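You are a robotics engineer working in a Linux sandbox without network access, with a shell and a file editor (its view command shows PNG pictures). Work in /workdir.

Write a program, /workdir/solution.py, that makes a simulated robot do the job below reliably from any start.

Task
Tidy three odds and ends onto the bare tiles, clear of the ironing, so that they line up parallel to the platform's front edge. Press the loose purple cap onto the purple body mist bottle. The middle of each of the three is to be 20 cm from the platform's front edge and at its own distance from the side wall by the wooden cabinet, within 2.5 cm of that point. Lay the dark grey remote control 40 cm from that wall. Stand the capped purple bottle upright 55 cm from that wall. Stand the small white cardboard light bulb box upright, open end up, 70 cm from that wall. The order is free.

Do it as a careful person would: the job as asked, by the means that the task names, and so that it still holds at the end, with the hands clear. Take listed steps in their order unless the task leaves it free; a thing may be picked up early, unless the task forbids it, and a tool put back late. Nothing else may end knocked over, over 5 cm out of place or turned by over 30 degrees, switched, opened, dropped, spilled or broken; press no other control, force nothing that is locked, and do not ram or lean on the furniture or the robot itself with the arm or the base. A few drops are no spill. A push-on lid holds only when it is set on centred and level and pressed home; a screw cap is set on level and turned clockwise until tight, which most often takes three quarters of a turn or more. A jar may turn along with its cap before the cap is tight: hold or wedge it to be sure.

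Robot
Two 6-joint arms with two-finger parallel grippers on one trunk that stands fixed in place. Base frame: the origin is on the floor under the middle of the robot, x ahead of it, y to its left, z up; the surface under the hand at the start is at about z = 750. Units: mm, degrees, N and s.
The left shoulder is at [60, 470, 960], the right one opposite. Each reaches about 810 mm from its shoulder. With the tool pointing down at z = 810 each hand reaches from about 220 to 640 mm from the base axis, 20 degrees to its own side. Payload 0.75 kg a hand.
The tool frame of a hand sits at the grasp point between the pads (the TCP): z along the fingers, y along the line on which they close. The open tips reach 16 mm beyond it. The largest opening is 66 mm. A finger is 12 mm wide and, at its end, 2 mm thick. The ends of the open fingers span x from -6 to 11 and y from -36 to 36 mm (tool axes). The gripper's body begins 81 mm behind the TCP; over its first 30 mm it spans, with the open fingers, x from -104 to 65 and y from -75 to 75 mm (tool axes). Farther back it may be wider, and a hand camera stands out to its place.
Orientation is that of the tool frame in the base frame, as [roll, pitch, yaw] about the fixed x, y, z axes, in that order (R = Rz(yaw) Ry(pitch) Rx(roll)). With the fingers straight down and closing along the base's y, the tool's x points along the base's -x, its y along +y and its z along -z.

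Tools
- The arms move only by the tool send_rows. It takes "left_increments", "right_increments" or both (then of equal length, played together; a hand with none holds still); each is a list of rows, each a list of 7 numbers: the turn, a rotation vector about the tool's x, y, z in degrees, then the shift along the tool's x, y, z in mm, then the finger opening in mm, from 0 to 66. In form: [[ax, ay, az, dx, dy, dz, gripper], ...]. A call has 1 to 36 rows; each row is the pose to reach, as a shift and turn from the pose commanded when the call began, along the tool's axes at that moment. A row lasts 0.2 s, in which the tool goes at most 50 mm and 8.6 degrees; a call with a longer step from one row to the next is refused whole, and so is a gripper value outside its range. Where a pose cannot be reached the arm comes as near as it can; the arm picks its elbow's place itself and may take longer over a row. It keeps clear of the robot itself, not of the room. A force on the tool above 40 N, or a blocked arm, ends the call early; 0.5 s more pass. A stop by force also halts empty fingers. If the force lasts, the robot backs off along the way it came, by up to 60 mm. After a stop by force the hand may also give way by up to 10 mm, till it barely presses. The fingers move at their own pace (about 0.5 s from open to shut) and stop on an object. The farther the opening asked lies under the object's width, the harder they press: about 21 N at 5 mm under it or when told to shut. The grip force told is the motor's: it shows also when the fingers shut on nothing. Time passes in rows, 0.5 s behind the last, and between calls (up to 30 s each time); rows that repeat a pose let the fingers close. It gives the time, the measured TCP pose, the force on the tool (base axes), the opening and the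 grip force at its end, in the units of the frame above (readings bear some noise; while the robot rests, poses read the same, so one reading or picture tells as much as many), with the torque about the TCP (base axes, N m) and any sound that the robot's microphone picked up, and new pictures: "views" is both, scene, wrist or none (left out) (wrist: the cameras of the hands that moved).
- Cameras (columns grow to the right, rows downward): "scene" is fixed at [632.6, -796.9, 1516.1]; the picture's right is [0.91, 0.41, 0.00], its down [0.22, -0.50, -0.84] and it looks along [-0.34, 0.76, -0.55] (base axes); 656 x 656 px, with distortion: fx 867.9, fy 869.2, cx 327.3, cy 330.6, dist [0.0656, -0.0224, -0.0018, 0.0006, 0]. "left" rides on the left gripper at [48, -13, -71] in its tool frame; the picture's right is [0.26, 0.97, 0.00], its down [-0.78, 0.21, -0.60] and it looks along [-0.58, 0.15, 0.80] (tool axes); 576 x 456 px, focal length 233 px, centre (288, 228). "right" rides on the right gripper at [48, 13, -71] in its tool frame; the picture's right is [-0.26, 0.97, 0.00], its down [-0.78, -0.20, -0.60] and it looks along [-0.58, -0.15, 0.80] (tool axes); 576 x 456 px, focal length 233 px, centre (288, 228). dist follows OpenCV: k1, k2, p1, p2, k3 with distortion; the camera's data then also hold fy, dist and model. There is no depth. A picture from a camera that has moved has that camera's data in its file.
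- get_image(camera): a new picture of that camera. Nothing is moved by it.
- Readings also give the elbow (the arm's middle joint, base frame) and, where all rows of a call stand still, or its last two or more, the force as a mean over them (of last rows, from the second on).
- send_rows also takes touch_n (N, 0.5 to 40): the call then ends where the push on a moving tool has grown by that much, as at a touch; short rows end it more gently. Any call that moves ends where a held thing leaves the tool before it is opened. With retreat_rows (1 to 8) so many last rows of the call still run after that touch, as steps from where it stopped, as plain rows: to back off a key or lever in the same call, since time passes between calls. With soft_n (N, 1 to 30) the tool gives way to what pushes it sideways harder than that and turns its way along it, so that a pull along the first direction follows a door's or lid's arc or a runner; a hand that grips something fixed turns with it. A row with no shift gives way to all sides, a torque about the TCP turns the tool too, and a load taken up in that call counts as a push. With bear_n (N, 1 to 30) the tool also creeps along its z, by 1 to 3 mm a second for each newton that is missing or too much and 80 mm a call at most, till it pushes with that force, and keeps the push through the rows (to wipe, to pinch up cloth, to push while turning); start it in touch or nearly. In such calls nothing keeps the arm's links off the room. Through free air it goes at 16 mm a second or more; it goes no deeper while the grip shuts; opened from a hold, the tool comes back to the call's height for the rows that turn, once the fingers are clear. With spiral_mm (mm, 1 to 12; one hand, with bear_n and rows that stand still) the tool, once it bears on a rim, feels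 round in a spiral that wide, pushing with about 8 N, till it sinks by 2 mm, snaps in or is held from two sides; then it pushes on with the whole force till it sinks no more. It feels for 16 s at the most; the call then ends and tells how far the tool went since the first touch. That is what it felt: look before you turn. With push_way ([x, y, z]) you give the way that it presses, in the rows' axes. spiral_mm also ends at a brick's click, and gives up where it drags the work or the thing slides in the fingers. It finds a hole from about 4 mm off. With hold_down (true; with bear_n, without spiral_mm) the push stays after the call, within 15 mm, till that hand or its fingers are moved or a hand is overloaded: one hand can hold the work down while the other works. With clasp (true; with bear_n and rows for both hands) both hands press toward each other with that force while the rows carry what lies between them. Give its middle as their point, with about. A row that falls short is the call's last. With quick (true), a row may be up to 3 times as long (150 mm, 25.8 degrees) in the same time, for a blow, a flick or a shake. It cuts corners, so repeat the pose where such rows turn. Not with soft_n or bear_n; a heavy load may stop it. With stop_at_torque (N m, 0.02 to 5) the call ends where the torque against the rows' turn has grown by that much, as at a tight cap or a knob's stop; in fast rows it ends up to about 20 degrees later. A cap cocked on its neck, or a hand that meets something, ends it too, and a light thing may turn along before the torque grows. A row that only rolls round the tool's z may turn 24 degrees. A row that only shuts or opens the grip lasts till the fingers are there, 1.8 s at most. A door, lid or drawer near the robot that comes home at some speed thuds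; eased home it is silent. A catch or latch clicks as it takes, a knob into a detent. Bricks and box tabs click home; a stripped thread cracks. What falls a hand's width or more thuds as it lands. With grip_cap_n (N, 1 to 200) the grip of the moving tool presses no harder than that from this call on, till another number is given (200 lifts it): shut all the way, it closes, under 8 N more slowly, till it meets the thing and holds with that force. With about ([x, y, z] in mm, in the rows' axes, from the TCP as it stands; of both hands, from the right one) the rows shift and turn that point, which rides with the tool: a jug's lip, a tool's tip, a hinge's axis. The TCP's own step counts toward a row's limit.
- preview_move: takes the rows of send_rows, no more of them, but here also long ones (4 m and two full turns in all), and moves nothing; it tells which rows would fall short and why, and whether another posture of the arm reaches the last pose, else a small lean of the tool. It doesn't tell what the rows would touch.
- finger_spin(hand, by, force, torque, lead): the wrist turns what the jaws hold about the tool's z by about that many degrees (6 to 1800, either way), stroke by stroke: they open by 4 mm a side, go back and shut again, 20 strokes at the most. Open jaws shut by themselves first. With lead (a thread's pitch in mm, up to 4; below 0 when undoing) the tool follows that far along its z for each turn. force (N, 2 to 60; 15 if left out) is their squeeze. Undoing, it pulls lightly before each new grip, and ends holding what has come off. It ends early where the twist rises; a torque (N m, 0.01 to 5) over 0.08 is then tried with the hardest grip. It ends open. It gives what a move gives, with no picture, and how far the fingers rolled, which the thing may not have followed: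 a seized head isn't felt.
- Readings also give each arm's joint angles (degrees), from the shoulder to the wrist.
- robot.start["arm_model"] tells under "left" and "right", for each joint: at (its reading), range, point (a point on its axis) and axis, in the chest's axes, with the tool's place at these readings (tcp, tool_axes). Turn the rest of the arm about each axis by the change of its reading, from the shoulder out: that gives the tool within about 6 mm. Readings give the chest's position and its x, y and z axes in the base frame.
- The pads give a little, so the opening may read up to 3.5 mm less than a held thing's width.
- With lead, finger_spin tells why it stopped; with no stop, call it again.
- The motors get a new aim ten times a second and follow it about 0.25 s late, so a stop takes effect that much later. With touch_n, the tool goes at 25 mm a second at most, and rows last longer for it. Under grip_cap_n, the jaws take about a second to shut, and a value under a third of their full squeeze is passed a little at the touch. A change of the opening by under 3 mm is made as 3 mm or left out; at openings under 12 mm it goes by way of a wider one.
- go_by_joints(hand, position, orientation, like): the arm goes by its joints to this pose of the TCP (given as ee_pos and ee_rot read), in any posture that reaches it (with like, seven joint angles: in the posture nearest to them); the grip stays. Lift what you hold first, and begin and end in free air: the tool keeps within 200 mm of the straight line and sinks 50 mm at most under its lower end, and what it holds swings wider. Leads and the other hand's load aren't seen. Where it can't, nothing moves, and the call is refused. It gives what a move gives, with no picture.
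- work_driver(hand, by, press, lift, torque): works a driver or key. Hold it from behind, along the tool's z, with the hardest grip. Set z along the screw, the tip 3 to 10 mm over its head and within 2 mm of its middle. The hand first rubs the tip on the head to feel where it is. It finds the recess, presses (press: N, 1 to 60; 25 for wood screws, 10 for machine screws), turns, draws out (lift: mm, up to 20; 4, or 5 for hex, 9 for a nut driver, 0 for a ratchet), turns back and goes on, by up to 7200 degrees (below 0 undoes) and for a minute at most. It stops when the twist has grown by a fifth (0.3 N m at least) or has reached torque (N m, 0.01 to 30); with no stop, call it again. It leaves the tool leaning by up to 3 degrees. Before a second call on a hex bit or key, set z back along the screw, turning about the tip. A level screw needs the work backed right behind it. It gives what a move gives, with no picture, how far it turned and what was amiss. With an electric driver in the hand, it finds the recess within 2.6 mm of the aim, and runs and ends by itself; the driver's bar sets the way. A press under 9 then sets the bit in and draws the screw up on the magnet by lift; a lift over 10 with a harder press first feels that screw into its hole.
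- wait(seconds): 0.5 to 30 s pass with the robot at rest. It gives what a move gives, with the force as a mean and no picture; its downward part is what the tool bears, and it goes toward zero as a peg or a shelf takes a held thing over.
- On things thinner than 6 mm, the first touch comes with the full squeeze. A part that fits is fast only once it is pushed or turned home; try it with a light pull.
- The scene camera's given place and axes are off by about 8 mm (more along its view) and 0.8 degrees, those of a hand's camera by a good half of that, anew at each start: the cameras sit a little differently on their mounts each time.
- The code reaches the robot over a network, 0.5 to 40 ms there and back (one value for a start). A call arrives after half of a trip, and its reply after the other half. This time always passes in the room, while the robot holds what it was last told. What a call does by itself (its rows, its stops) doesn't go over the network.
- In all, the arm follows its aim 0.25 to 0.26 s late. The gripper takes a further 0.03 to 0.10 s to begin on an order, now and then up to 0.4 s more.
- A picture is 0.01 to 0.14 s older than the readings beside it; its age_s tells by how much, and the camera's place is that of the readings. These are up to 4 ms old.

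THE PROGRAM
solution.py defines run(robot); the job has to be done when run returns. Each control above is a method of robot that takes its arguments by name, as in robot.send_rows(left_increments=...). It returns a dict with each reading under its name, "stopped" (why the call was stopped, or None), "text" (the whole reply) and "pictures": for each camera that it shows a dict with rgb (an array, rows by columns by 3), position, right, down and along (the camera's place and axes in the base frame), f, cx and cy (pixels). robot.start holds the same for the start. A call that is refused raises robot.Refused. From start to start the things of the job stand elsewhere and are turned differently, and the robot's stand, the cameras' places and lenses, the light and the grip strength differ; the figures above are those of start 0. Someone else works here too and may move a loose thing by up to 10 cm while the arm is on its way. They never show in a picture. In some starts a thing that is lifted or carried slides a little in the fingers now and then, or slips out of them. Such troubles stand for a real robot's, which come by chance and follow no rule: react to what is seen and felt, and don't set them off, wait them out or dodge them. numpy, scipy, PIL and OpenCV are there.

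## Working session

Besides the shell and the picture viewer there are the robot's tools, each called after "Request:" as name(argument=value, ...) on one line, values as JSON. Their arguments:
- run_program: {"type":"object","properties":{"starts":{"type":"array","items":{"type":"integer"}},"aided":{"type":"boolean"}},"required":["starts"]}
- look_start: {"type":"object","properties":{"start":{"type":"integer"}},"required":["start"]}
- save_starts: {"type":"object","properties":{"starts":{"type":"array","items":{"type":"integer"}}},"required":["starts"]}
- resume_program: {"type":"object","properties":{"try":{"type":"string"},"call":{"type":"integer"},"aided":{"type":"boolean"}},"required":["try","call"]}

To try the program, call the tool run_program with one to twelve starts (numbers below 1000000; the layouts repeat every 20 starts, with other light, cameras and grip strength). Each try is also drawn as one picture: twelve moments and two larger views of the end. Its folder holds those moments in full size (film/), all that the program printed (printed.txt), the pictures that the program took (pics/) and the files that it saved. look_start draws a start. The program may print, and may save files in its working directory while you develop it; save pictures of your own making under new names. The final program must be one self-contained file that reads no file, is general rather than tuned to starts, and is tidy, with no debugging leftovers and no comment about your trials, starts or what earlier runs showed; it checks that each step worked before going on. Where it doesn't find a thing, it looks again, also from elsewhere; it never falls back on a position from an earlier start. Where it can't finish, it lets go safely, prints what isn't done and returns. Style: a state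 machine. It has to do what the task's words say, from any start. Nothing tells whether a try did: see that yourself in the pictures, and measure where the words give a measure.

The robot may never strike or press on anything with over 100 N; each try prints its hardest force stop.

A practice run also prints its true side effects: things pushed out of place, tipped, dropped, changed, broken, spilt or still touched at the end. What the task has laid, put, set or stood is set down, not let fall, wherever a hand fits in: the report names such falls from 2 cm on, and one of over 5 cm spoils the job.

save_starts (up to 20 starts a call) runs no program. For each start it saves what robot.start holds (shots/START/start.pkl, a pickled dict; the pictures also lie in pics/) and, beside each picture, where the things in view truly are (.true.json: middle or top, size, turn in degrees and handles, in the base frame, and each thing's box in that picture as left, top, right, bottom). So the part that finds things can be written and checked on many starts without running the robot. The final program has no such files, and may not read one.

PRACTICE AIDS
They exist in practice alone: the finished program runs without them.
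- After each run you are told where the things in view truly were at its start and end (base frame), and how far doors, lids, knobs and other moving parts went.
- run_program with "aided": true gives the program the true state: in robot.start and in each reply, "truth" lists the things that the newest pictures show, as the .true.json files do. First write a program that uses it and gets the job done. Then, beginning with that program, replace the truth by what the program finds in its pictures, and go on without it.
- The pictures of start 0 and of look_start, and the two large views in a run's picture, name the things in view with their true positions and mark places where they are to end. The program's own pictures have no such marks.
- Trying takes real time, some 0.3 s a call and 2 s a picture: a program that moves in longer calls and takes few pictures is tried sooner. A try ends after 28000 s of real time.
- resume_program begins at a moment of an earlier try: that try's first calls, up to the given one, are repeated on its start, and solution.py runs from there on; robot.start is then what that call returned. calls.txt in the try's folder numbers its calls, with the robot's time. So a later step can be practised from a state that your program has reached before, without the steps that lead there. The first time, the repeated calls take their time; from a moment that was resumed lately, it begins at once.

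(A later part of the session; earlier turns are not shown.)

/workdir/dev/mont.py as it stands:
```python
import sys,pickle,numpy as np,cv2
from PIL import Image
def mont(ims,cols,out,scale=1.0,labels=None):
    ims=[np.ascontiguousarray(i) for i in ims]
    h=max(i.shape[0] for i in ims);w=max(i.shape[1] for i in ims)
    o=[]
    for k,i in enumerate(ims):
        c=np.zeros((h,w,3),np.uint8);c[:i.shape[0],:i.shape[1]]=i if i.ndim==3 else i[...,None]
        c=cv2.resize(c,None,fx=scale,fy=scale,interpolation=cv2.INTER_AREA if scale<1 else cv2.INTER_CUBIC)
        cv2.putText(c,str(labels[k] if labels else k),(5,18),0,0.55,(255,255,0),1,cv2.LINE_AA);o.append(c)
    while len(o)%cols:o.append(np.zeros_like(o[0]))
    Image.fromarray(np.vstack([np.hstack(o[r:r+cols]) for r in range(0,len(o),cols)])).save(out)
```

```bash
cd /workdir; ls; ls src dev runs; cat src/a_base.py
```

```text
dev
pics
runs
shots
solution.py
src
start0
tmp
dev:
c1.py
common.py
d1.py
dbg.py
e1.py
e2.py
e3.py
e4.py
e5.py
f1.py
f2.py
k1.py
k2.py
k3.py
k4.py
k5.py
lines.py
mont.py
mv.py
p1.py
r1.py
t1.py
t2.py
vw.py

runs:
002_start2
003_start13
004_start0
005_start0
005_start14
005_start5
006_start0
006_start1
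006_start14
006_start5
007_start0
008_start0
008_start5
009_start0
009_start5
010_start0

src:
a_base.py
b_calib.py
c_motion.py
"""Caps the body mist bottle and lines it up with the remote control and the light bulb box.

The arms and cameras are calibrated on the tile joints and the fingertips, the front edge and the
side wall are measured in the pictures, and a state machine then looks, picks, carries, sets down
and checks until everything is in its place.  Lengths are in mm, angles in radians unless a name or
comment says degrees.
"""
import numpy as np
import cv2
from scipy import ndimage as ndi
from scipy.spatial import cKDTree
from scipy.spatial.transform import Rotation

HANDS = ("left", "right")
UP = np.array([0.0, 0.0, 1.0])
FLOOR = 750.0
TILE = 400.0
OPEN = 66.0
DEG = np.pi / 180


# ---------------------------------------------------------------- geometry

def cross(a, b):
    a, b = np.asarray(a), np.asarray(b)
    return a[..., [1, 2, 0]] * b[..., [2, 0, 1]] - a[..., [2, 0, 1]] * b[..., [1, 2, 0]]


def unit(v):
    return v / np.maximum(np.linalg.norm(v, axis=-1, keepdims=True), 1e-12)


def turn(vector):
    """The rotation matrix of a rotation vector."""
    return cv2.Rodrigues(np.asarray(vector, float))[0]


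def turn_vector(matrix):
    return Rotation.from_matrix(matrix).as_rotvec()


def wrap(angle, period=2 * np.pi):
    return (angle + period / 2) % period - period / 2


def heading(angle):
    return np.array([np.cos(angle), np.sin(angle), 0.0])


def bearing(v):
    return np.arctan2(v[1], v[0])


def angle_between(a, b):
    return np.arccos(np.clip(unit(a) @ unit(b), -1, 1))


class Pose:
    """A rigid frame: rotation R and origin p."""

    def __init__(self, R, p):
        self.R, self.p = np.array(R, float), np.array(p, float)

    def __matmul__(self, other):
        return Pose(self.R @ other.R, self.R @ other.p + self.p)

    def inverse(self):
        return Pose(self.R.T, -self.R.T @ self.p)

    def apply(self, points):
        return np.asarray(points) @ self.R.T + self.p

    def local(self, points):
        return (np.asarray(points) - self.p) @ self.R

    def shifted(self, by):
        return Pose(self.R, self.p + by)

    def nudged(self, twist):
        """Shifted by twist[:3] and turned about its own origin by twist[3:], in the outer axes."""
        return Pose(turn(twist[3:]) @ self.R, self.p + twist[:3])

    def twist_to(self, other):
        return np.r_[other.p - self.p, turn_vector(other.R @ self.R.T)]


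def attitude(azimuth, tilt=0.0):
    """Tool axes with level jaws: the fingers point down, leaning out by tilt toward azimuth."""
    return turn(UP * azimuth) @ turn([0, -tilt, 0]) @ np.diag([-1.0, 1.0, -1.0])


def sample(image, uv):
    """Bilinear values of an image at picture coordinates (pixel middles lie at .5)."""
    uv = np.asarray(uv)
    at = [uv[..., 1] - 0.5, uv[..., 0] - 0.5]
    if image.ndim == 2:
        return ndi.map_coordinates(image, at, order=1, mode="nearest")
    return np.stack([sample(image[..., k], uv) for k in range(image.shape[2])], -1)


# ---------------------------------------------------------------- kinematics

class Chain:
    """The six turning joints of one arm, as the robot describes them."""
    USED = [0, 1, 3, 4, 5, 6]

    def __init__(self, start, hand):
        model = start["arm_model"][hand]
        chest = Pose(np.array(start["chest axes"]).T, start["chest position"])
        self.zero = np.array(model["at"])[self.USED] * DEG
        self.limits = np.array(model["range"])[self.USED] * DEG
        self.points = chest.apply(np.array(model["point"])[self.USED])
        self.axes = unit(np.array(model["axis"])[self.USED] @ chest.R.T)
        tool = chest @ Pose(np.array(model["tool_axes"]).T, model["tcp"])
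        self.tool = Pose(Rotation.from_matrix(tool.R).as_matrix(), tool.p)
        self.shoulder = self.points[1]

    def frames(self, q):
        """The tool's pose, and a point on each joint's axis with that axis."""
        R, t = np.eye(3), np.zeros(3)
        points, axes = np.empty((6, 3)), np.empty((6, 3))
        for j in range(6):
            points[j], axes[j] = R @ self.points[j] + t, R @ self.axes[j]
            R = R @ turn(self.axes[j] * (q[j] - self.zero[j]))
            t = points[j] - R @ self.points[j]
        return Pose(R @ self.tool.R, R @ self.tool.p + t), points, axes

    def forward(self, q):
        return self.frames(q)[0]

    def solve(self, pose, q):
        """Joint angles near q that reach the pose, or None."""
        q = np.array(q, float)
        scale = np.array([1, 1, 1, 200, 200, 200.0])
        for _ in range(25):
            now, points, axes = self.frames(q)
            miss = now.twist_to(pose) * scale
            if miss @ miss < 1e-4:
                return q
            jac = np.vstack([cross(axes, now.p - points).T, 200 * axes.T])
            step = np.linalg.solve(jac.T @ jac + np.eye(6), jac.T @ miss)
            q += step * min(1.0, 0.5 / np.abs(step).max())
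        return None
```

```bash
cd /workdir; cat src/b_calib.py
```

```text
# ---------------------------------------------------------------- pictures

def ridge_points(rgb, sigma):
    """Middles of thin dark lines on a pale, even ground: column, row and angle of the normal."""
    colour = rgb.astype(np.float32) + 4
    light = np.log(colour.mean(2))
    gx, gy, gxx, gyy, gxy = (ndi.gaussian_filter(light, sigma, order=order)
                             for order in ((0, 1), (1, 0), (0, 2), (2, 0), (1, 1)))
    root = np.sqrt((gxx - gyy) ** 2 + 4 * gxy ** 2)
    across, along = (gxx + gyy + root) / 2, (gxx + gyy - root) / 2
    angle = 0.5 * np.arctan2(2 * gxy, gxx - gyy)
    normal = np.stack([np.cos(angle), np.sin(angle)], -1)
    offset = -normal * ((gx * normal[..., 0] + gy * normal[..., 1]) / np.maximum(across, 1e-9))[..., None]
    peak = (across * sigma ** 2 > 0.016) & (np.abs(along) < 0.5 * across) & (np.abs(offset).max(2) <= 0.55)
    peak[:3] = peak[-3:] = peak[:, :3] = peak[:, -3:] = False
    uv = np.argwhere(peak)[:, ::-1] + 0.5 + offset[peak]
    side = normal[peak] * 2.6 * sigma
    smooth = ndi.gaussian_filter(light, 0.8)
    a, b = sample(smooth, uv + side), sample(smooth, uv - side)
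    depth = np.minimum(a, b) - sample(smooth, uv)
    keep = (depth > 0.035) & (depth < 0.9) & (np.abs(a - b) < 0.6 * depth + 0.02) & (np.minimum(a, b) > np.log(55))
    tint = np.log(cv2.GaussianBlur(colour, (0, 0), 1.2))
    for way in (1.5, -1.5):
        red, green, blue = sample(tint, uv + way * side).T
        keep &= (red - blue > -0.08) & (red - blue < 0.42) & (np.abs(red - green) < 0.22)
    return np.c_[uv, angle[peak]][keep]


def straight_runs(points, least=30, most=12):
    """Groups oriented points into straight runs; gives two points on each run and its size."""
    runs = []
    if len(points) < least:
        return runs
    centre = points[:, :2].mean(0)
    uv = points[:, :2] - centre
    normals = np.c_[np.cos(points[:, 2]), np.sin(points[:, 2])]
    angles = np.arange(0, 180, 0.5) * DEG
    ways = np.c_[np.cos(angles), np.sin(angles)]
    voter, way = np.nonzero(np.abs(normals @ ways.T) > np.cos(9 * DEG))
    cell = way * 1000 + np.round((uv[voter] * ways[way]).sum(1) / 2 + 500).astype(int)
    unused = np.ones(len(uv), bool)
    for _ in range(3 * most):
        votes = np.bincount(cell[unused[voter]], minlength=1)
        if votes.max() < 0.6 * least or len(runs) >= most:
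            break
        seed = np.zeros(len(uv), bool)
        seed[voter[cell == votes.argmax()]] = True
        member = seed & unused
        for tolerance in (1.5, 1.0, 0.8, 0.8):
            middle = uv[member].mean(0)
            along, normal = np.linalg.svd(uv[member] - middle, full_matrices=False)[2]
            aligned = unused & (np.abs(normals @ normal) > np.cos(14 * DEG))
            gap = np.abs((uv - middle) @ normal)
            member = aligned & (gap < tolerance)
            place = (uv[member] - middle) @ along
            member[member] = (np.abs(place[:, None] - place) < 8).sum(1) >= 6
            if member.sum() < 5:
                break
        unused &= ~seed
        if member.sum() >= least:
            unused &= ~(aligned & (gap < 2.5))
            ends = np.percentile((uv[member] - middle) @ along, [12, 88])
            runs.append((centre + middle + ends[:, None] * along, int(member.sum())))
    return runs


def dark_lines(rgb):
    fine, coarse = ridge_points(rgb, 1.1), ridge_points(rgb, 2.2)
    if len(fine) and len(coarse):
        fine = fine[cKDTree(coarse[:, :2]).query(fine[:, :2])[0] > 2.5]
    return straight_runs(np.vstack([fine, coarse]))


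class View:
    """One picture without lens distortion, with the posture in which it was taken."""

    def __init__(self, camera, picture, q=None, drift=None, opening=OPEN):
        self.camera, self.q, self.drift, self.opening = camera, q, drift, opening
        self.focal = np.array([picture["f"], picture.get("fy", picture["f"])])
        self.centre = np.array([picture["cx"], picture["cy"]])
        self.rgb = picture["rgb"]
        if picture.get("dist") is not None:
            lens = np.array([[self.focal[0], 0, self.centre[0] - 0.5], [0, self.focal[1], self.centre[1] - 0.5], [0, 0, 1]])
            maps = cv2.initUndistortRectifyMap(lens, np.array(picture["dist"], float), None, lens,
                                               self.rgb.shape[1::-1], cv2.CV_32FC1)
            self.rgb = cv2.remap(self.rgb, *maps, cv2.INTER_LINEAR, borderMode=cv2.BORDER_REPLICATE)
        axes = np.array([picture["right"], picture["down"], picture["along"]]).T
        self.given = Pose(Rotation.from_matrix(axes).as_matrix(), picture["position"])
        self.pose, self.tool = self.given, None
        self.slack = np.zeros(6)
        lines = dark_lines(self.rgb)
        self.line_rays = self.rays(np.array([ends for ends, _ in lines]).reshape(-1, 2, 2))
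        self.line_sizes = np.array([size for _, size in lines], float)
        self.lines_used = 0

    def rays(self, uv):
        """Directions of picture points in the camera's own axes."""
        flat = (uv - self.centre) / self.focal
        return np.concatenate([flat, np.ones_like(flat[..., :1])], -1)

    def pixels(self, local):
        return np.where(local[..., 2:] > 5, local[..., :2] / np.maximum(local[..., 2:], 5) * self.focal + self.centre, -1e4)

    def project(self, points):
        return self.pixels(self.pose.local(points))

    def inside(self, uv, margin=2):
        return ((uv > margin) & (uv < np.array(self.rgb.shape[1::-1]) - margin)).all(-1)

    def on_level(self, rays, z):
        """Where rays meet a level plane; very far off for those that miss it."""
        way = rays @ self.pose.R.T
        return self.pose.p + way * ((z - self.pose.p[2]) / np.minimum(way[..., 2], -1e-4))[..., None]


# ---------------------------------------------------------------- calibration

# The three straight edges that outline a fingertip, in tool axes with y counted from the pad outward.
FINGER_EDGES = np.array([[[8.5, 3.6, 12.0], [11.3, 8.8, 0.0]],
                         [[6.7, 0.15, 16.1], [-1.3, 0.0, 15.9]],
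                         [[-2.9, 0.4, 12.0], [-12.4, 3.1, -14.0]]])


def finger_outline(opening, per_edge=10):
    """Points along the fingertips' edges, each with a second point farther along the same edge."""
    share = np.linspace(0, 1, per_edge)[:, None, None]
    way = FINGER_EDGES[:, 1] - FINGER_EDGES[:, 0]
    points = (FINGER_EDGES[:, 0] + share * way).reshape(-1, 3) + [0, opening / 2, 0]
    ahead = points + np.tile(unit(way) * [[-1], [1], [1]], (per_edge, 1))
    mirror = np.array([1, -1, 1])
    return np.vstack([points, points * mirror]), np.vstack([ahead, (2 * points - ahead) * mirror])


class Calibration:
    """Joint offsets, camera mounts and the tile grid, fitted to all the pictures taken so far."""
    GRID, SCENE = slice(0, 4), slice(4, 10)
    ARM = {"left": 10, "right": 26}
    ARM_SPREAD = np.r_[np.array([1, 0.7, 0.7, 2.5, 2.5, 2.5]) * DEG, 5, 5, 5, np.full(3, 0.5 * DEG),
                       0.08 * DEG, np.full(3, 0.3 * DEG)]
    SPREAD = np.r_[500, 500, 3 * DEG, 1.5, 10, 10, 10, np.full(3, 0.8 * DEG), ARM_SPREAD, ARM_SPREAD]
    SLACK = np.array([0.05, 0.07, 0.07, 0.1, 0.1, 0.15]) * DEG
    PLAY = np.array([1, 0.7, 1, 1, 1, 2])

    def __init__(self, chains, mounts):
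        self.chains, self.given_mounts = chains, mounts
        self.x = np.zeros(len(self.SPREAD))
        self.x[3] = FLOOR
        self.prior = self.x.copy()
        self.views = []
        self.fingers = {}

    @property
    def floor(self):
        return self.x[3]

    @property
    def grid(self):
        """The frame of the tiles, with its origin where two joints cross."""
        return Pose(turn(UP * self.x[2]), self.x[[0, 1, 3]])

    def arm(self, hand):
        return self.x[self.ARM[hand]:self.ARM[hand] + 16]

    def mount(self, hand):
        return self.given_mounts[hand].nudged(self.arm(hand)[6:12])

    def joint_terms(self, hand, q, drift):
        """How the arm's sixteen numbers bend its joints: offset, play and sag under its weight."""
        tool, points, axes = self.chains[hand].frames(q)
        terms = np.zeros((6, 16))
        terms[:, :6] = np.eye(6)
        terms[:, 12] = -self.PLAY * drift
        lever = cross(tool.p - 100 * tool.R[:, 2] - points, -UP)
        terms[[1, 2, 4], [13, 14, 15]] = (lever * axes).sum(1)[[1, 2, 4]] / [500, 300, 100]
        return terms

    def bend(self, hand, q, drift):
        return self.joint_terms(hand, q, drift) @ self.arm(hand)

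    def locate(self, view):
        """Sets the view's pose; gives how that pose moves with the numbers and with the view's slack."""
        by_x = np.zeros((6, len(self.x)))
        if view.camera == "scene":
            view.pose = view.given.nudged(self.x[self.SCENE])
            by_x[:, self.SCENE] = np.eye(6)
            return by_x, np.zeros((6, 6))
        hand, first = view.camera, self.ARM[view.camera]
        terms = self.joint_terms(hand, view.q, view.drift)
        view.tool, points, axes = self.chains[hand].frames(view.q + terms @ self.arm(hand) + view.slack)
        view.pose = view.tool @ self.mount(hand)
        by_joint = np.vstack([cross(axes, view.pose.p - points).T, axes.T])
        by_x[:, first:first + 16] = by_joint @ terms
        by_x[:3, first + 6:first + 9] = by_x[3:, first + 9:first + 12] = view.tool.R
        return by_x, by_joint

    def floor_lines(self, view):
        """The view's lines in grid axes: their ends, the axis they cross, and whether they may be joints."""
        ends = view.on_level(view.line_rays, self.floor)
        local = self.grid.local(ends)
        span = np.abs(local[:, 1] - local[:, 0])
        fit = ((span[:, :2].min(1) < 0.2 * span[:, :2].max(1)) & (span.max(1) > 25) & (ends[..., 0].min(1) > 170)
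               & (ends[..., 0].mean(1) < 640) & (np.abs(ends[..., 1].mean(1)) < 800))
        return local, (span[:, 0] > span[:, 1]).astype(int), fit

    def line_misses(self, view):
        """Pixel distances of line ends from their joints, with derivatives by camera pose and grid."""
        local, axis, fit = self.floor_lines(view)
        rays, axis, grid = view.line_rays[fit] @ view.pose.R.T, axis[fit], self.grid
        middle = local[fit].mean(1)[np.arange(len(axis)), axis]
        across, along = grid.R.T[axis], grid.R.T[1 - axis]
        point = grid.p + across * (TILE * np.round(middle / TILE))[:, None]
        normal = cross(point - view.pose.p, along)
        scale = view.focal[0] / np.linalg.norm((normal @ view.pose.R)[:, :2], axis=1)
        rays = rays * scale[:, None, None]
        miss = (rays * normal[:, None]).sum(2)
        by_point = cross(along[:, None], rays)
        by_pose = np.concatenate([-by_point, cross(rays, normal[:, None])], 2)
        by_yaw = ((by_point * cross(UP, point - grid.p)[:, None]).sum(2)
                  + (rays * cross(point - view.pose.p, cross(UP, along))[:, None]).sum(2))
        by_grid = np.dstack([by_point[..., 0], by_point[..., 1], by_yaw, by_point[..., 2]])
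        return miss, by_pose, by_grid, view.line_sizes[fit]

    def guess_grid(self):
        """Puts the grid where most long lines agree."""
        votes = [[], []]
        self.x[:3] = 0
        for view in self.views:
            self.locate(view)
            for ends, axis, fit, size in zip(*self.floor_lines(view), view.line_sizes):
                if fit:
                    votes[axis].append((ends[:, axis].mean(), size))
        offsets = np.arange(0, TILE, 4.0)
        for axis in (0, 1):
            score = sum(size * np.exp(-(wrap(offsets - at, TILE) / 30) ** 2) for at, size in votes[axis])
            self.x[axis] = self.prior[axis] = offsets[np.argmax(score)]

    def finger_pixels(self, hand, view, mount):
        points, ahead = finger_outline(view.opening)
        uv = view.pixels(mount.local(points))
        way = unit(view.pixels(mount.local(ahead)) - uv)
        return uv, way[:, ::-1] * [-1, 1]

    def find_fingers(self, hand):
        """Traces the open fingertips in what stays dark through all of this hand's pictures."""
        views = [v for v in self.views if v.camera == hand and v.opening > OPEN - 1]
        gray = np.minimum(np.max([v.rgb.mean(2, dtype=np.float32) for v in views], 0), 130)
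        soft = ndi.gaussian_filter(gray, 1.5)
        view, given = views[-1], self.given_mounts[hand]
        normal = self.finger_pixels(hand, view, given)[1]
        shifts = np.mgrid[-15:15.1:1.2, -15:15.1:1.2, -15:15.1:1.5].reshape(3, -1).T
        uv = view.pixels(given.local(finger_outline(view.opening)[0] - shifts[:, None]))
        best = (sample(soft, uv + 2.5 * normal) - sample(soft, uv - 2.5 * normal)).sum(1).argmax()
        steps = np.arange(-4, 4.01, 0.1)
        slope = ndi.gaussian_filter1d(sample(gray, uv[best][:, None] + steps[:, None] * normal[:, None]),
                                      8, axis=1, order=1, mode="nearest")
        clear = slope.max(1) > 1
        if clear.sum() > 30:
            self.fingers[hand] = (view, uv[best] + steps[slope.argmax(1), None] * normal, clear)
            self.arm(hand)[6:9] = shifts[best]
        return hand in self.fingers

    def finger_misses(self, hand):
        view, seen, clear = self.fingers[hand]
        mount = self.mount(hand)
        uv, normal = self.finger_pixels(hand, view, mount)
        moved = [self.finger_pixels(hand, view, mount.nudged(1e-4 * twist))[0] for twist in np.eye(6)]
        by_mount = np.array([((m - uv) * normal).sum(1) / 1e-4 for m in moved]).T
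        return ((uv - seen) * normal).sum(1)[clear], by_mount[clear]

    def refine(self, scale):
        """One robust Gauss-Newton step; lines farther than a few times scale (pixels) hardly count."""
        info = np.diag(self.SPREAD ** -2.0)
        pull = info @ (self.prior - self.x)
        local = []
        for view in self.views:
            by_x, by_slack = self.locate(view)
            miss, by_pose, by_grid, size = self.line_misses(view)
            noise = 0.25 + 25 / size
            reach = np.maximum(scale * np.minimum(1, size / 150) if scale < 50 else scale, 2 * noise)
            trust = 1 / (1 + (miss ** 2).mean(1) / reach ** 2) ** 2
            view.lines_used = int((trust > 0.4).sum())
            weight = np.repeat(np.sqrt(trust) / np.maximum(noise, reach / 3), 2)[:, None]
            jac = by_pose.reshape(-1, 6) @ by_x
            jac[:, self.GRID] += by_grid.reshape(-1, 4)
            jac, slack, miss = jac * weight, by_pose.reshape(-1, 6) @ by_slack * weight, miss.ravel() * weight[:, 0]
            inner = np.linalg.inv(slack.T @ slack + np.diag(self.SLACK ** -2.0))
            own, link = -slack.T @ miss - view.slack / self.SLACK ** 2, slack.T @ jac
            info += jac.T @ jac - link.T @ inner @ link
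            pull += -jac.T @ miss - link.T @ inner @ own
            local.append((view, inner, own, link))
        for hand in self.fingers:
            miss, jac = self.finger_misses(hand)
            weight = 1 / (1 + (miss / max(scale, 0.6)) ** 2) / 0.8 ** 2
            part = slice(self.ARM[hand] + 6, self.ARM[hand] + 12)
            info[part, part] += jac.T @ (jac * weight[:, None])
            pull[part] -= jac.T @ (miss * weight)
        step = np.linalg.solve(info, pull)
        self.x += step
        for view, inner, own, link in local:
            view.slack = view.slack + inner @ (own - link @ step)

    def fit(self, scales):
        for scale in scales:
            self.refine(scale)
        for view in self.views:
            self.locate(view)

    def solve(self):
        """Fits everything from scratch; says whether each hand has seen enough."""
        self.x = self.prior.copy()
        for view in self.views:
            view.slack = np.zeros(6)
        self.guess_grid()
        found = all([self.find_fingers(hand) for hand in HANDS])
        self.fit((25, 25, 16, 10, 6, 4, 2.5, 1.5, 1, 1))
        return found and all(sum(v.lines_used for v in self.views if v.camera == hand) >= 9 for hand in HANDS)

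    def add(self, views):
        self.views += views
        self.fit((4, 2, 1))
```

```bash
cd /workdir; cat src/c_motion.py; cat dev/dbg.py; cat dev/e4.py
```

```text
# ---------------------------------------------------------------- motion

class Arm:
    """Keeps track of one arm's command, its joints and the friction that lies between the two."""

    def __init__(self, hand, start):
        self.hand, self.chain = hand, Chain(start, hand)
        self.q = self.chain.zero.copy()
        self.drift, self.bias, self.stiction = np.zeros(6), np.zeros(6), np.ones(6)
        self.doubt = np.tile(np.diag([(0.5 * DEG) ** 2, 0.2 ** 2]), (6, 1, 1))
        self.opening = OPEN
        self.read(start)
        self.command, self.q_command = self.reading, self.q.copy()

    def read(self, reply):
        rot = Rotation.from_euler("xyz", reply[self.hand + "_ee_rot"], degrees=True).as_matrix()
        self.reading = Pose(rot, reply[self.hand + "_ee_pos"])
        rough = np.array(reply[self.hand + "_joint angles"])[Chain.USED] * DEG
        q = self.chain.solve(self.reading, rough)
        q = rough if q is None or np.abs(q - rough).max() > DEG else q
        self.moved, self.q = q - self.q, q
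        self.drift = np.clip(self.drift + np.where(np.abs(self.moved) > 0.08 * DEG, self.moved / (0.2 * DEG), 0), -1, 1)
        self.width, self.grip = reply[self.hand + "_grip_width"], reply[self.hand + "_grip_force"]
        self.force = np.array(reply[self.hand + "_force"])

    def usual_band(self, q):
        """How far each joint trails its command; the shoulder's friction grows with the reach."""
        tool = self.chain.forward(q)
        reach = np.linalg.norm((tool.p - 100 * tool.R[:, 2] - self.chain.shoulder)[:2])
        return np.array([0.11, 0.3 + 0.0019 * reach, 0.42, 0.1, 0.22, 0.2]) * DEG

    def learn_friction(self):
        """A joint that has just moved trails by its whole dead band, a resting one by less."""
        lead, band = self.q_command - self.q, self.usual_band(self.q)
        self.doubt[:, 0, 0] += (0.04 * DEG) ** 2 + (0.012 * np.linalg.norm(self.moved)) ** 2
        self.doubt[:, 1, 1] += 0.015 ** 2
        for j in range(6):
            resting = abs(self.moved[j]) < 0.15 * DEG
            way = np.sign(lead[j] - self.bias[j] if resting else self.moved[j])
            surprise = lead[j] - self.bias[j] - way * band[j] * self.stiction[j]
            if not resting or surprise * way > 0:
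                seen = np.array([1, way * band[j]])
                gain = self.doubt[j] @ seen / (seen @ self.doubt[j] @ seen + (0.07 * DEG) ** 2)
                self.bias[j] += gain[0] * surprise
                self.stiction[j] = np.clip(self.stiction[j] + gain[1] * surprise, 0.4, 1.8)
                self.doubt[j] -= np.outer(gain, seen @ self.doubt[j])

    def forget_command(self):
        self.q_command = self.q + self.bias
        self.command = self.chain.forward(self.q_command)
        self.doubt[:, 0, 0] += DEG ** 2

    def lead(self, path):
        """The joint commands that make the joints follow a path of joint angles."""
        commands, last, command = [], self.q, self.q_command
        for q in path:
            ahead = q + self.bias + self.usual_band(q) * self.stiction * np.sign(q - last)
            command = np.where(np.abs(q - last) > 0.04 * DEG, ahead, command + q - last)
            commands.append(command)
            last = q
        return commands

    def row(self, pose):
        step = self.command.inverse() @ pose
        return [*(turn_vector(step.R) / DEG).tolist(), *step.p.tolist(), float(self.opening)]


class Rig:
    """The robot as seen through its calibration: all poses here are true poses."""

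    def __init__(self, robot):
        self.robot = robot
        start = robot.start
        self.arms = {hand: Arm(hand, start) for hand in HANDS}
        views = self.views_of(start)
        mounts = {v.camera: self.arms[v.camera].reading.inverse() @ v.given for v in views if v.camera in HANDS}
        self.calib = Calibration({hand: arm.chain for hand, arm in self.arms.items()}, mounts)
        self.calib.views += views
        self.reply = start

    def views_of(self, reply):
        views = []
        for camera, picture in reply["pictures"].items():
            arm = self.arms.get(camera)
            views.append(View(camera, picture, arm.q.copy(), arm.drift.copy(), arm.width) if arm else View(camera, picture))
        return views

    def take(self, *cameras):
        return [view for camera in cameras for view in self.views_of(self.robot.get_image(camera=camera))]

    def look(self, *cameras):
        views = self.take(*cameras)
        self.calib.add(views)
        return views

    def tool(self, hand):
        arm = self.arms[hand]
        return arm.chain.forward(arm.q + self.calib.bend(hand, arm.q, arm.drift))

    def joint_path(self, hand, poses):
        """Motor angles that take the tool through the poses; None if one of them is out of reach."""
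        arm, path = self.arms[hand], []
        q, drift = arm.q, arm.drift
        true = q + self.calib.bend(hand, q, drift)
        for pose in poses:
            reached = arm.chain.solve(pose, true)
            if reached is None:
                return None
            drift = np.clip(drift + (reached - true) / (0.2 * DEG), -1, 1)
            true = reached
            path.append(true - self.calib.bend(hand, true, drift))
        return path

    def send(self, commands, **options):
        """Plays joint commands for one or both hands; says why the call was stopped, if it was."""
        count = max(len(c) for c in commands.values())
        poses = {}
        for hand, path in commands.items():
            arm = self.arms[hand]
            poses[hand] = [arm.chain.forward(q) for q in list(path) + [path[-1]] * (count - len(path))]
            options[hand + "_increments"] = [arm.row(pose) for pose in poses[hand]]
        self.reply = self.robot.send_rows(**options)
        for hand, arm in self.arms.items():
            arm.read(self.reply)
            if hand in commands:
                arm.command, arm.q_command = poses[hand][-1], commands[hand][-1]
                if self.reply["stopped"]:
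                    arm.forget_command()
        return self.reply["stopped"]

    def follow(self, paths, learn=True, **options):
        """Moves one or both hands along paths of motor angles."""
        for first in range(0, max(len(path) for path in paths.values()), 36):
            parts = {hand: path[first:first + 36] for hand, path in paths.items() if len(path) > first}
            stopped = self.send({hand: self.arms[hand].lead(part) for hand, part in parts.items()}, **options)
            if stopped:
                return stopped
            for hand in parts if learn else ():
                self.arms[hand].learn_friction()
        return None

    def line(self, hand, goals, pace):
        """Motor angles along straight lines through the goals, with a gentle start and end."""
        poses, at = [], self.tool(hand)
        for goal in goals:
            twist = at.twist_to(goal)
            rows = max(np.linalg.norm(twist[:3]) / pace, np.linalg.norm(twist[3:]) / (min(6, 1 + pace / 4) * DEG))
            count = int(np.ceil(1.25 * rows + 1e-6))
            share = np.arange(1, count + 1) / count
            poses += [at.nudged(twist * s) for s in share - 0.04 * np.sin(2 * np.pi * share)]
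            at = goal
        return self.joint_path(hand, poses)

    def move(self, hand, *goals, pace=30, **options):
        path = self.line(hand, goals, pace)
        return "out of reach" if path is None else self.follow({hand: path}, **options)

    def settle(self, hand, goal, within=1.0, tries=4):
        """Corrects what friction has left over."""
        for _ in range(tries):
            miss = self.tool(hand).twist_to(goal)
            if np.linalg.norm(miss[:3]) < within and np.linalg.norm(miss[3:]) < 0.6 * within * DEG:
                break
            stopped = self.move(hand, goal, pace=10)
            if stopped:
                return stopped
        return None

    def jaws(self, hand, opening, rows=3, **options):
        arm = self.arms[hand]
        arm.opening = opening
        return self.send({hand: [arm.q_command] * rows}, **options)

import pickle
np.set_printoptions(precision=1,suppress=True,linewidth=170)
def survey(rig):
    stations=[((330,380,1050),0,-20),((380,440,1020),50,-5),((400,220,1000),-60,0),((400,200,1000),-40,25),((430,280,1010),-110,-10)]
    for p,az,t in stations:
        paths={}
        for h,s in(('left',1),('right',-1)):
            paths[h]=rig.line(h,[Pose(attitude(s*az*DEG,t*DEG),[p[0],s*p[1],p[2]])],35)
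        st=rig.follow(paths)
        if st: print('survey stop',st)
        rig.calib.views+=rig.take('left','right')
    ok=rig.calib.solve();c=rig.calib
    print('calib',ok,c.x[:2],(c.x[2]/DEG).round(2),c.x[3].round(1))
    for h in HANDS:
        a=c.arm(h);print('  ',h,'off',a[:6]/DEG,'mount',a[6:9],a[9:12]/DEG,'play',(a[12]/DEG).round(2),'lines',sum(v.lines_used for v in c.views if v.camera==h))
class Spy:
    def __init__(s,robot): s.r=robot;s.start=robot.start;s.Refused=robot.Refused;s.truth={};s.n=0;s.note(robot.start)
    def note(s,r):
        for t in r.get('truth',[]): s.truth[t['name'].split()[-1]]=t
    def __getattr__(s,k):
        def f(**kw):
            r=getattr(s.r,k)(**kw);s.n+=1;s.note(r)
            extra=[l for l in r['text'].split('\n') if not l.startswith(('left','right','chest','clock','taken'))]
            if extra: print('   #',s.n,extra)
            return r
        return f
def tell(spy,*names):
    print('   truth',[(n,spy.truth[n]['centre'],spy.truth[n]['yaw'],spy.truth[n]['tilt']) for n in names])
def dump(rig):
    pickle.dump((rig.robot.start,rig.calib),open('log.pkl','wb')) if False else None
    out=[]
    for v in rig.calib.views:
        out.append(dict(camera=v.camera,rgb=v.rgb,focal=v.focal,centre=v.centre,q=v.q,drift=v.drift,opening=v.opening,given=(v.given.R,v.given.p),pose=(v.pose.R,v.pose.p),tool=v.tool and (v.tool.R,v.tool.p),truth=getattr(v,'truth',None),tag=getattr(v,'tag','')))
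    pickle.dump(({k:v for k,v in rig.robot.start.items() if k!='pictures'},rig.calib.x,out),open('views.pkl','wb'))
def run(robot):
    spy=Spy(robot);rig=Rig(spy)
    try: body(spy,rig)
    finally: dump(rig)
def body(spy,rig):
    survey(rig)
    top=np.array(spy.truth['platform']['top']);off=top-[770,-70,750]
    shift=np.r_[wrap(rig.calib.x[:2]-off[:2]-[400,200],400),rig.calib.floor-750];print('shift',shift)
    C=lambda n:np.array(spy.truth[n]['centre'])+shift
    def go(h,g,pace=30,settle=False,tag=''):
        st=rig.move(h,g,pace=pace);e=rig.tool(h).twist_to(g);n=spy.n
        if settle: rig.settle(h,g,0.7)
        e2=rig.tool(h).twist_to(g)
        print(tag,h,'miss',e[:3],e[3:]/DEG,(spy.n-n,e2[:3]) if settle else '','F',rig.arms[h].force,st or '')
    def look(h,tag=''):
        v=rig.look(h)[0];v.truth=dict(spy.truth);v.tag=tag
    h='left';rig.move('right',Pose(attitude(20*DEG),[300,-380,1050]))
    b=C('bottle');az=bearing(b-rig.arms[h].chain.shoulder);R=attitude(az,25*DEG)
    g=Pose(R,[b[0],b[1],835])
    go(h,g.shifted(-R[:,2]*30+UP*80),settle=True,tag='over');look(h,'pre bottle')
    go(h,g,15,True,'down');look(h,'at bottle');tell(spy,'bottle')
    rig.jaws(h,30);print('grip',rig.arms[h].width,rig.arms[h].grip);look(h,'grip');tell(spy,'bottle')
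    go(h,g.shifted(UP*15),8,True,'lift');look(h,'lift');tell(spy,'bottle')
    goal=np.array([410,130,750])+off+shift
    g=Pose(attitude(bearing(goal-rig.arms[h].chain.shoulder),25*DEG),goal+UP*85)
    go(h,g.shifted(UP*15),15,True,'carry');look(h,'carried');tell(spy,'bottle')
    go(h,g.shifted(-UP*1),5,False,'set');look(h,'set');tell(spy,'bottle')
    rig.jaws(h,66);go(h,g.shifted(UP*90),15,False,'up');look(h,'left');tell(spy,'bottle')
    c=C('cap');R=attitude(bearing(c-rig.arms[h].chain.shoulder),25*DEG);g=Pose(R,[c[0],c[1],771])
    go(h,g.shifted(UP*170),30,False,'to cap')
    go(h,g.shifted(UP*60),20,True,'over');look(h,'pre cap')
    go(h,g,10,True,'down');look(h,'at cap');tell(spy,'cap')
    rig.jaws(h,30);print('grip',rig.arms[h].width,rig.arms[h].grip);look(h,'grip');tell(spy,'cap')
    go(h,g.shifted(UP*150),20,False,'lift');look(h,'lift');tell(spy,'cap')
    b=C('bottle');R=attitude(bearing(b-rig.arms[h].chain.shoulder),25*DEG);g=Pose(R,[b[0],b[1],750+21+136+10])
    go(h,g,20,True,'over bottle');look(h,'over bottle');tell(spy,'cap','bottle');print('call',spy.n)
    arm=rig.arms[h];print(arm.stiction*10)
    g=g.shifted(np.r_[(C('bottle')-C('cap'))[:2]+(rig.tool(h).p-g.p)[:2],0])
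    for k,dz in enumerate([10,16,20,23,26,28,30,32,34,36,38,40,43,46,49,52,55,58,62,66]):
        st=rig.move(h,g.shifted(-UP*dz),pace=5,learn=dz<30)
        print(spy.n,'cmd',g.p[2]-dz,'tool',rig.tool(h).p-[g.p[0],g.p[1],0],'F',arm.force,arm.width,st,end='');look(h,f'press{k}') if k%2 else None;tell(spy,'cap','bottle')
        if st:break
    rig.move(h,rig.tool(h).shifted(UP*15),pace=8);look(h,'pull');tell(spy,'cap','bottle')
```

```bash
cd /workdir; sed -n 25,200p runs/010_start0/printed.txt | cut -c1-260; ls runs/010_start0
```

```text
   truth [('cap', [317.0, -50.0, 909.0], -89.0, 4)]
over bottle left miss [-0.4  1.2 -5.6] [ 0.8  0.2 -0.1] (3, array([-0.1, -0.6, -0. ])) F [ 0.9 -0.3 -6.9] 
   truth [('cap', [408.0, 131.0, 903.0], -70.0, 3), ('bottle', [409.0, 130.0, 818.0], 74.0, 0)]
call 62
[12.1  9.8 10.1 10.3  4.9  8.3]
63 cmd 907.0 tool [ -0.3  -0.7 905.4] F [ 4.2 -3.   6.5] 41.2 None   truth [('cap', [409.0, 129.0, 892.0], -70.0, 3), ('bottle', [409.0, 130.0, 818.0], 74.0, 0)]
64 cmd 901.0 tool [  0.3   0.  900.9] F [ 2.3 -2.4  6.8] 41.2 None   truth [('cap', [410.0, 130.0, 887.0], -70.0, 3), ('bottle', [410.0, 130.0, 818.0], 74.0, 0)]
66 cmd 897.0 tool [  0.8  -0.2 898.4] F [ 5.6 -6.   9.1] 41.2 None   truth [('cap', [410.0, 129.0, 884.0], -70.0, 4), ('bottle', [411.0, 129.0, 818.0], 74.0, 0)]
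67 cmd 894.0 tool [  0.8  -0.  898.1] F [0.4 1.  8.3] 41.2 None   truth [('cap', [410.0, 130.0, 884.0], -70.0, 4), ('bottle', [411.0, 130.0, 818.0], 74.0, 0)]
   # 69 ['heard: snap']
69 cmd 891.0 tool [  1.6  -1.  897.6] F [ 3.3 -2.1 14.1] 41.2 None   truth [('cap', [411.0, 129.0, 884.0], -70.0, 4), ('bottle', [411.0, 129.0, 818.0], 74.0, 1)]
70 cmd 889.0 tool [  2.5  -2.1 897. ] F [-2.8  4.1 14.6] 41.2 None   truth [('cap', [412.0, 128.0, 884.0], -70.0, 1), ('bottle', [411.0, 129.0, 818.0], 74.0, 1)]
72 cmd 887.0 tool [  2.9  -2.6 896.9] F [ 2.1  0.6 20. ] 41.2 None   truth [('cap', [412.0, 127.0, 884.0], -70.0, 1), ('bottle', [411.0, 128.0, 818.0], 74.0, 1)]
73 cmd 885.0 tool [  2.4  -2.1 896.7] F [-3.9  4.9 19.7] 41.2 None   truth [('cap', [411.0, 128.0, 884.0], -70.0, 1), ('bottle', [411.0, 129.0, 818.0], 74.0, 1)]
75 cmd 883.0 tool [  3.7  -3.6 896.7] F [ 3.7 -2.1 23.7] 41.2 None   truth [('cap', [413.0, 126.0, 884.0], -70.0, 2), ('bottle', [412.0, 128.0, 818.0], 74.0, 2)]
76 cmd 881.0 tool [  3.4  -3.6 896.5] F [ 0.9 -0.1 24.5] 41.2 None   truth [('cap', [413.0, 126.0, 884.0], -70.0, 2), ('bottle', [412.0, 128.0, 818.0], 74.0, 1)]
78 cmd 879.0 tool [  3.4  -3.5 896.3] F [-6.2  7.4 21.7] 41.2 None   truth [('cap', [413.0, 126.0, 884.0], -70.0, 1), ('bottle', [412.0, 128.0, 818.0], 75.0, 1)]
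79 cmd 877.0 tool [  4.5  -4.4 896. ] F [-3.7  4.8 26. ] 41.2 None   truth [('cap', [414.0, 125.0, 884.0], -70.0, 2), ('bottle', [412.0, 127.0, 819.0], 74.0, 2)]
81 cmd 874.0 tool [  4.6  -4.5 895.7] F [ 3.1 -1.5 28.1] 41.2 None   truth [('cap', [414.0, 125.0, 884.0], -70.0, 2), ('bottle', [413.0, 127.0, 819.0], 75.0, 2)]
82 cmd 871.0 tool [  6.   -5.5 894.7] F [-3.7  3.6 25.9] 41.4 None   truth [('cap', [415.0, 124.0, 884.0], -70.0, 3), ('bottle', [413.0, 126.0, 819.0], 75.0, 3)]
84 cmd 868.0 tool [  5.1  -4.8 891.4] F [-2.5  1.5 26.1] 41.4 None   truth [('cap', [414.0, 125.0, 884.0], -70.0, 2), ('bottle', [413.0, 127.0, 818.0], 74.0, 2)]
85 cmd 865.0 tool [  6.8  -6.8 890. ] F [ 2.9 -3.3 30.2] 41.2 None   truth [('cap', [416.0, 123.0, 884.0], -70.0, 3), ('bottle', [414.0, 126.0, 819.0], 74.0, 3)]
87 cmd 862.0 tool [  5.4  -5.  885.1] F [ 0.9 -2.7 29.6] 41.2 None   truth [('cap', [414.0, 125.0, 884.0], -70.0, 2), ('bottle', [413.0, 127.0, 818.0], 74.0, 2)]
88 cmd 859.0 tool [  6.7  -6.3 884. ] F [ 2.3 -1.7 29.9] 41.4 None   truth [('cap', [415.0, 124.0, 884.0], -70.0, 3), ('bottle', [413.0, 126.0, 819.0], 74.0, 3)]
90 cmd 855.0 tool [  4.7  -4.  877.5] F [-2.7  3.7 29.9] 41.2 None   truth [('cap', [413.0, 127.0, 884.0], -70.0, 1), ('bottle', [412.0, 128.0, 818.0], 74.0, 1)]
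91 cmd 851.0 tool [  7.2  -6.3 877.3] F [-1.4  1.1 30.3] 41.2 None   truth [('cap', [415.0, 124.0, 884.0], -70.0, 2), ('bottle', [413.0, 126.0, 819.0], 74.0, 2)]
Traceback (most recent call last):
  File "solution.py", line 677, in run
    try: body(spy,rig)
         ~~~~^^^^^^^^^
  File "solution.py", line 717, in body
    rig.move(h,rig.tool(h).shifted(UP*15),pace=8);look(h,'pull');tell(spy,'cap','bottle')
    ~~~~~~~~^^^^^^^^^^^^^^^^^^^^^^^^^^^^^^^^^^^^^
  File "solution.py", line 623, in move
    return "out of reach" if path is None else self.follow({hand: path}, **options)
                                               ~~~~~~~~~~~^^^^^^^^^^^^^^^^^^^^^^^^^
  File "solution.py", line 602, in follow
    stopped = self.send({hand: self.arms[hand].lead(part) for hand, part in parts.items()}, **options)
  File "solution.py", line 589, in send
    self.reply = self.robot.send_rows(**options)
                 ~~~~~~~~~~~~~~~~~~~~^^^^^^^^^^^
  File "solution.py", line 662, in f
    r=getattr(s.r,k)(**kw);s.n+=1;s.note(r)
Refused: row 1 steps farther than a row can; nothing moved
calls.txt
film
film.png
pics
printed.txt
solution.py
views.pkl
```

```bash
cd /workdir; cat dev/vw.py; python dev/vw.py 010_start0 "[13,14,15,17,20,21,23,24,25]" 3 0.8 "(0,0,576,456)" list | tail -25; tail -5 runs/010_start0/calls.txt | cut -c1-200
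```

```text
import sys,pickle
from mont import *
run=sys.argv[1];sel=eval(sys.argv[2]);cols=int(sys.argv[3]);sc=float(sys.argv[4]);crop=eval(sys.argv[5]) if len(sys.argv)>5 else None
st,x,V=pickle.load(open(f'../runs/{run}/views.pkl','rb'))
print(len(V),[(i,v['tag']) for i,v in enumerate(V) if v['tag']] if len(sys.argv)>6 else '')
G=lambda im:(255*(im/255.)**0.7).astype(np.uint8)
f=lambda im:G(im if crop is None else im[crop[1]:crop[3],crop[0]:crop[2]])
mont([f(V[i]['rgb']) for i in sel],cols,'../tmp/a.png',sc,[f"{i} {V[i]['tag']}" for i in sel])
88 102.0 s send_rows
89 102.0 s get_image
90 104.4 s send_rows
91 106.4 s send_rows
92 106.4 s get_imageTraceback (most recent call last):
  File "/workdir/dev/vw.py", line 4, in <module>
    st,x,V=pickle.load(open(f'../runs/{run}/views.pkl','rb'))
                       ~~~~^^^^^^^^^^^^^^^^^^^^^^^^^^^^^^^^^
FileNotFoundError: [Errno 2] No such file or directory: '../runs/010_start0/views.pkl'
```

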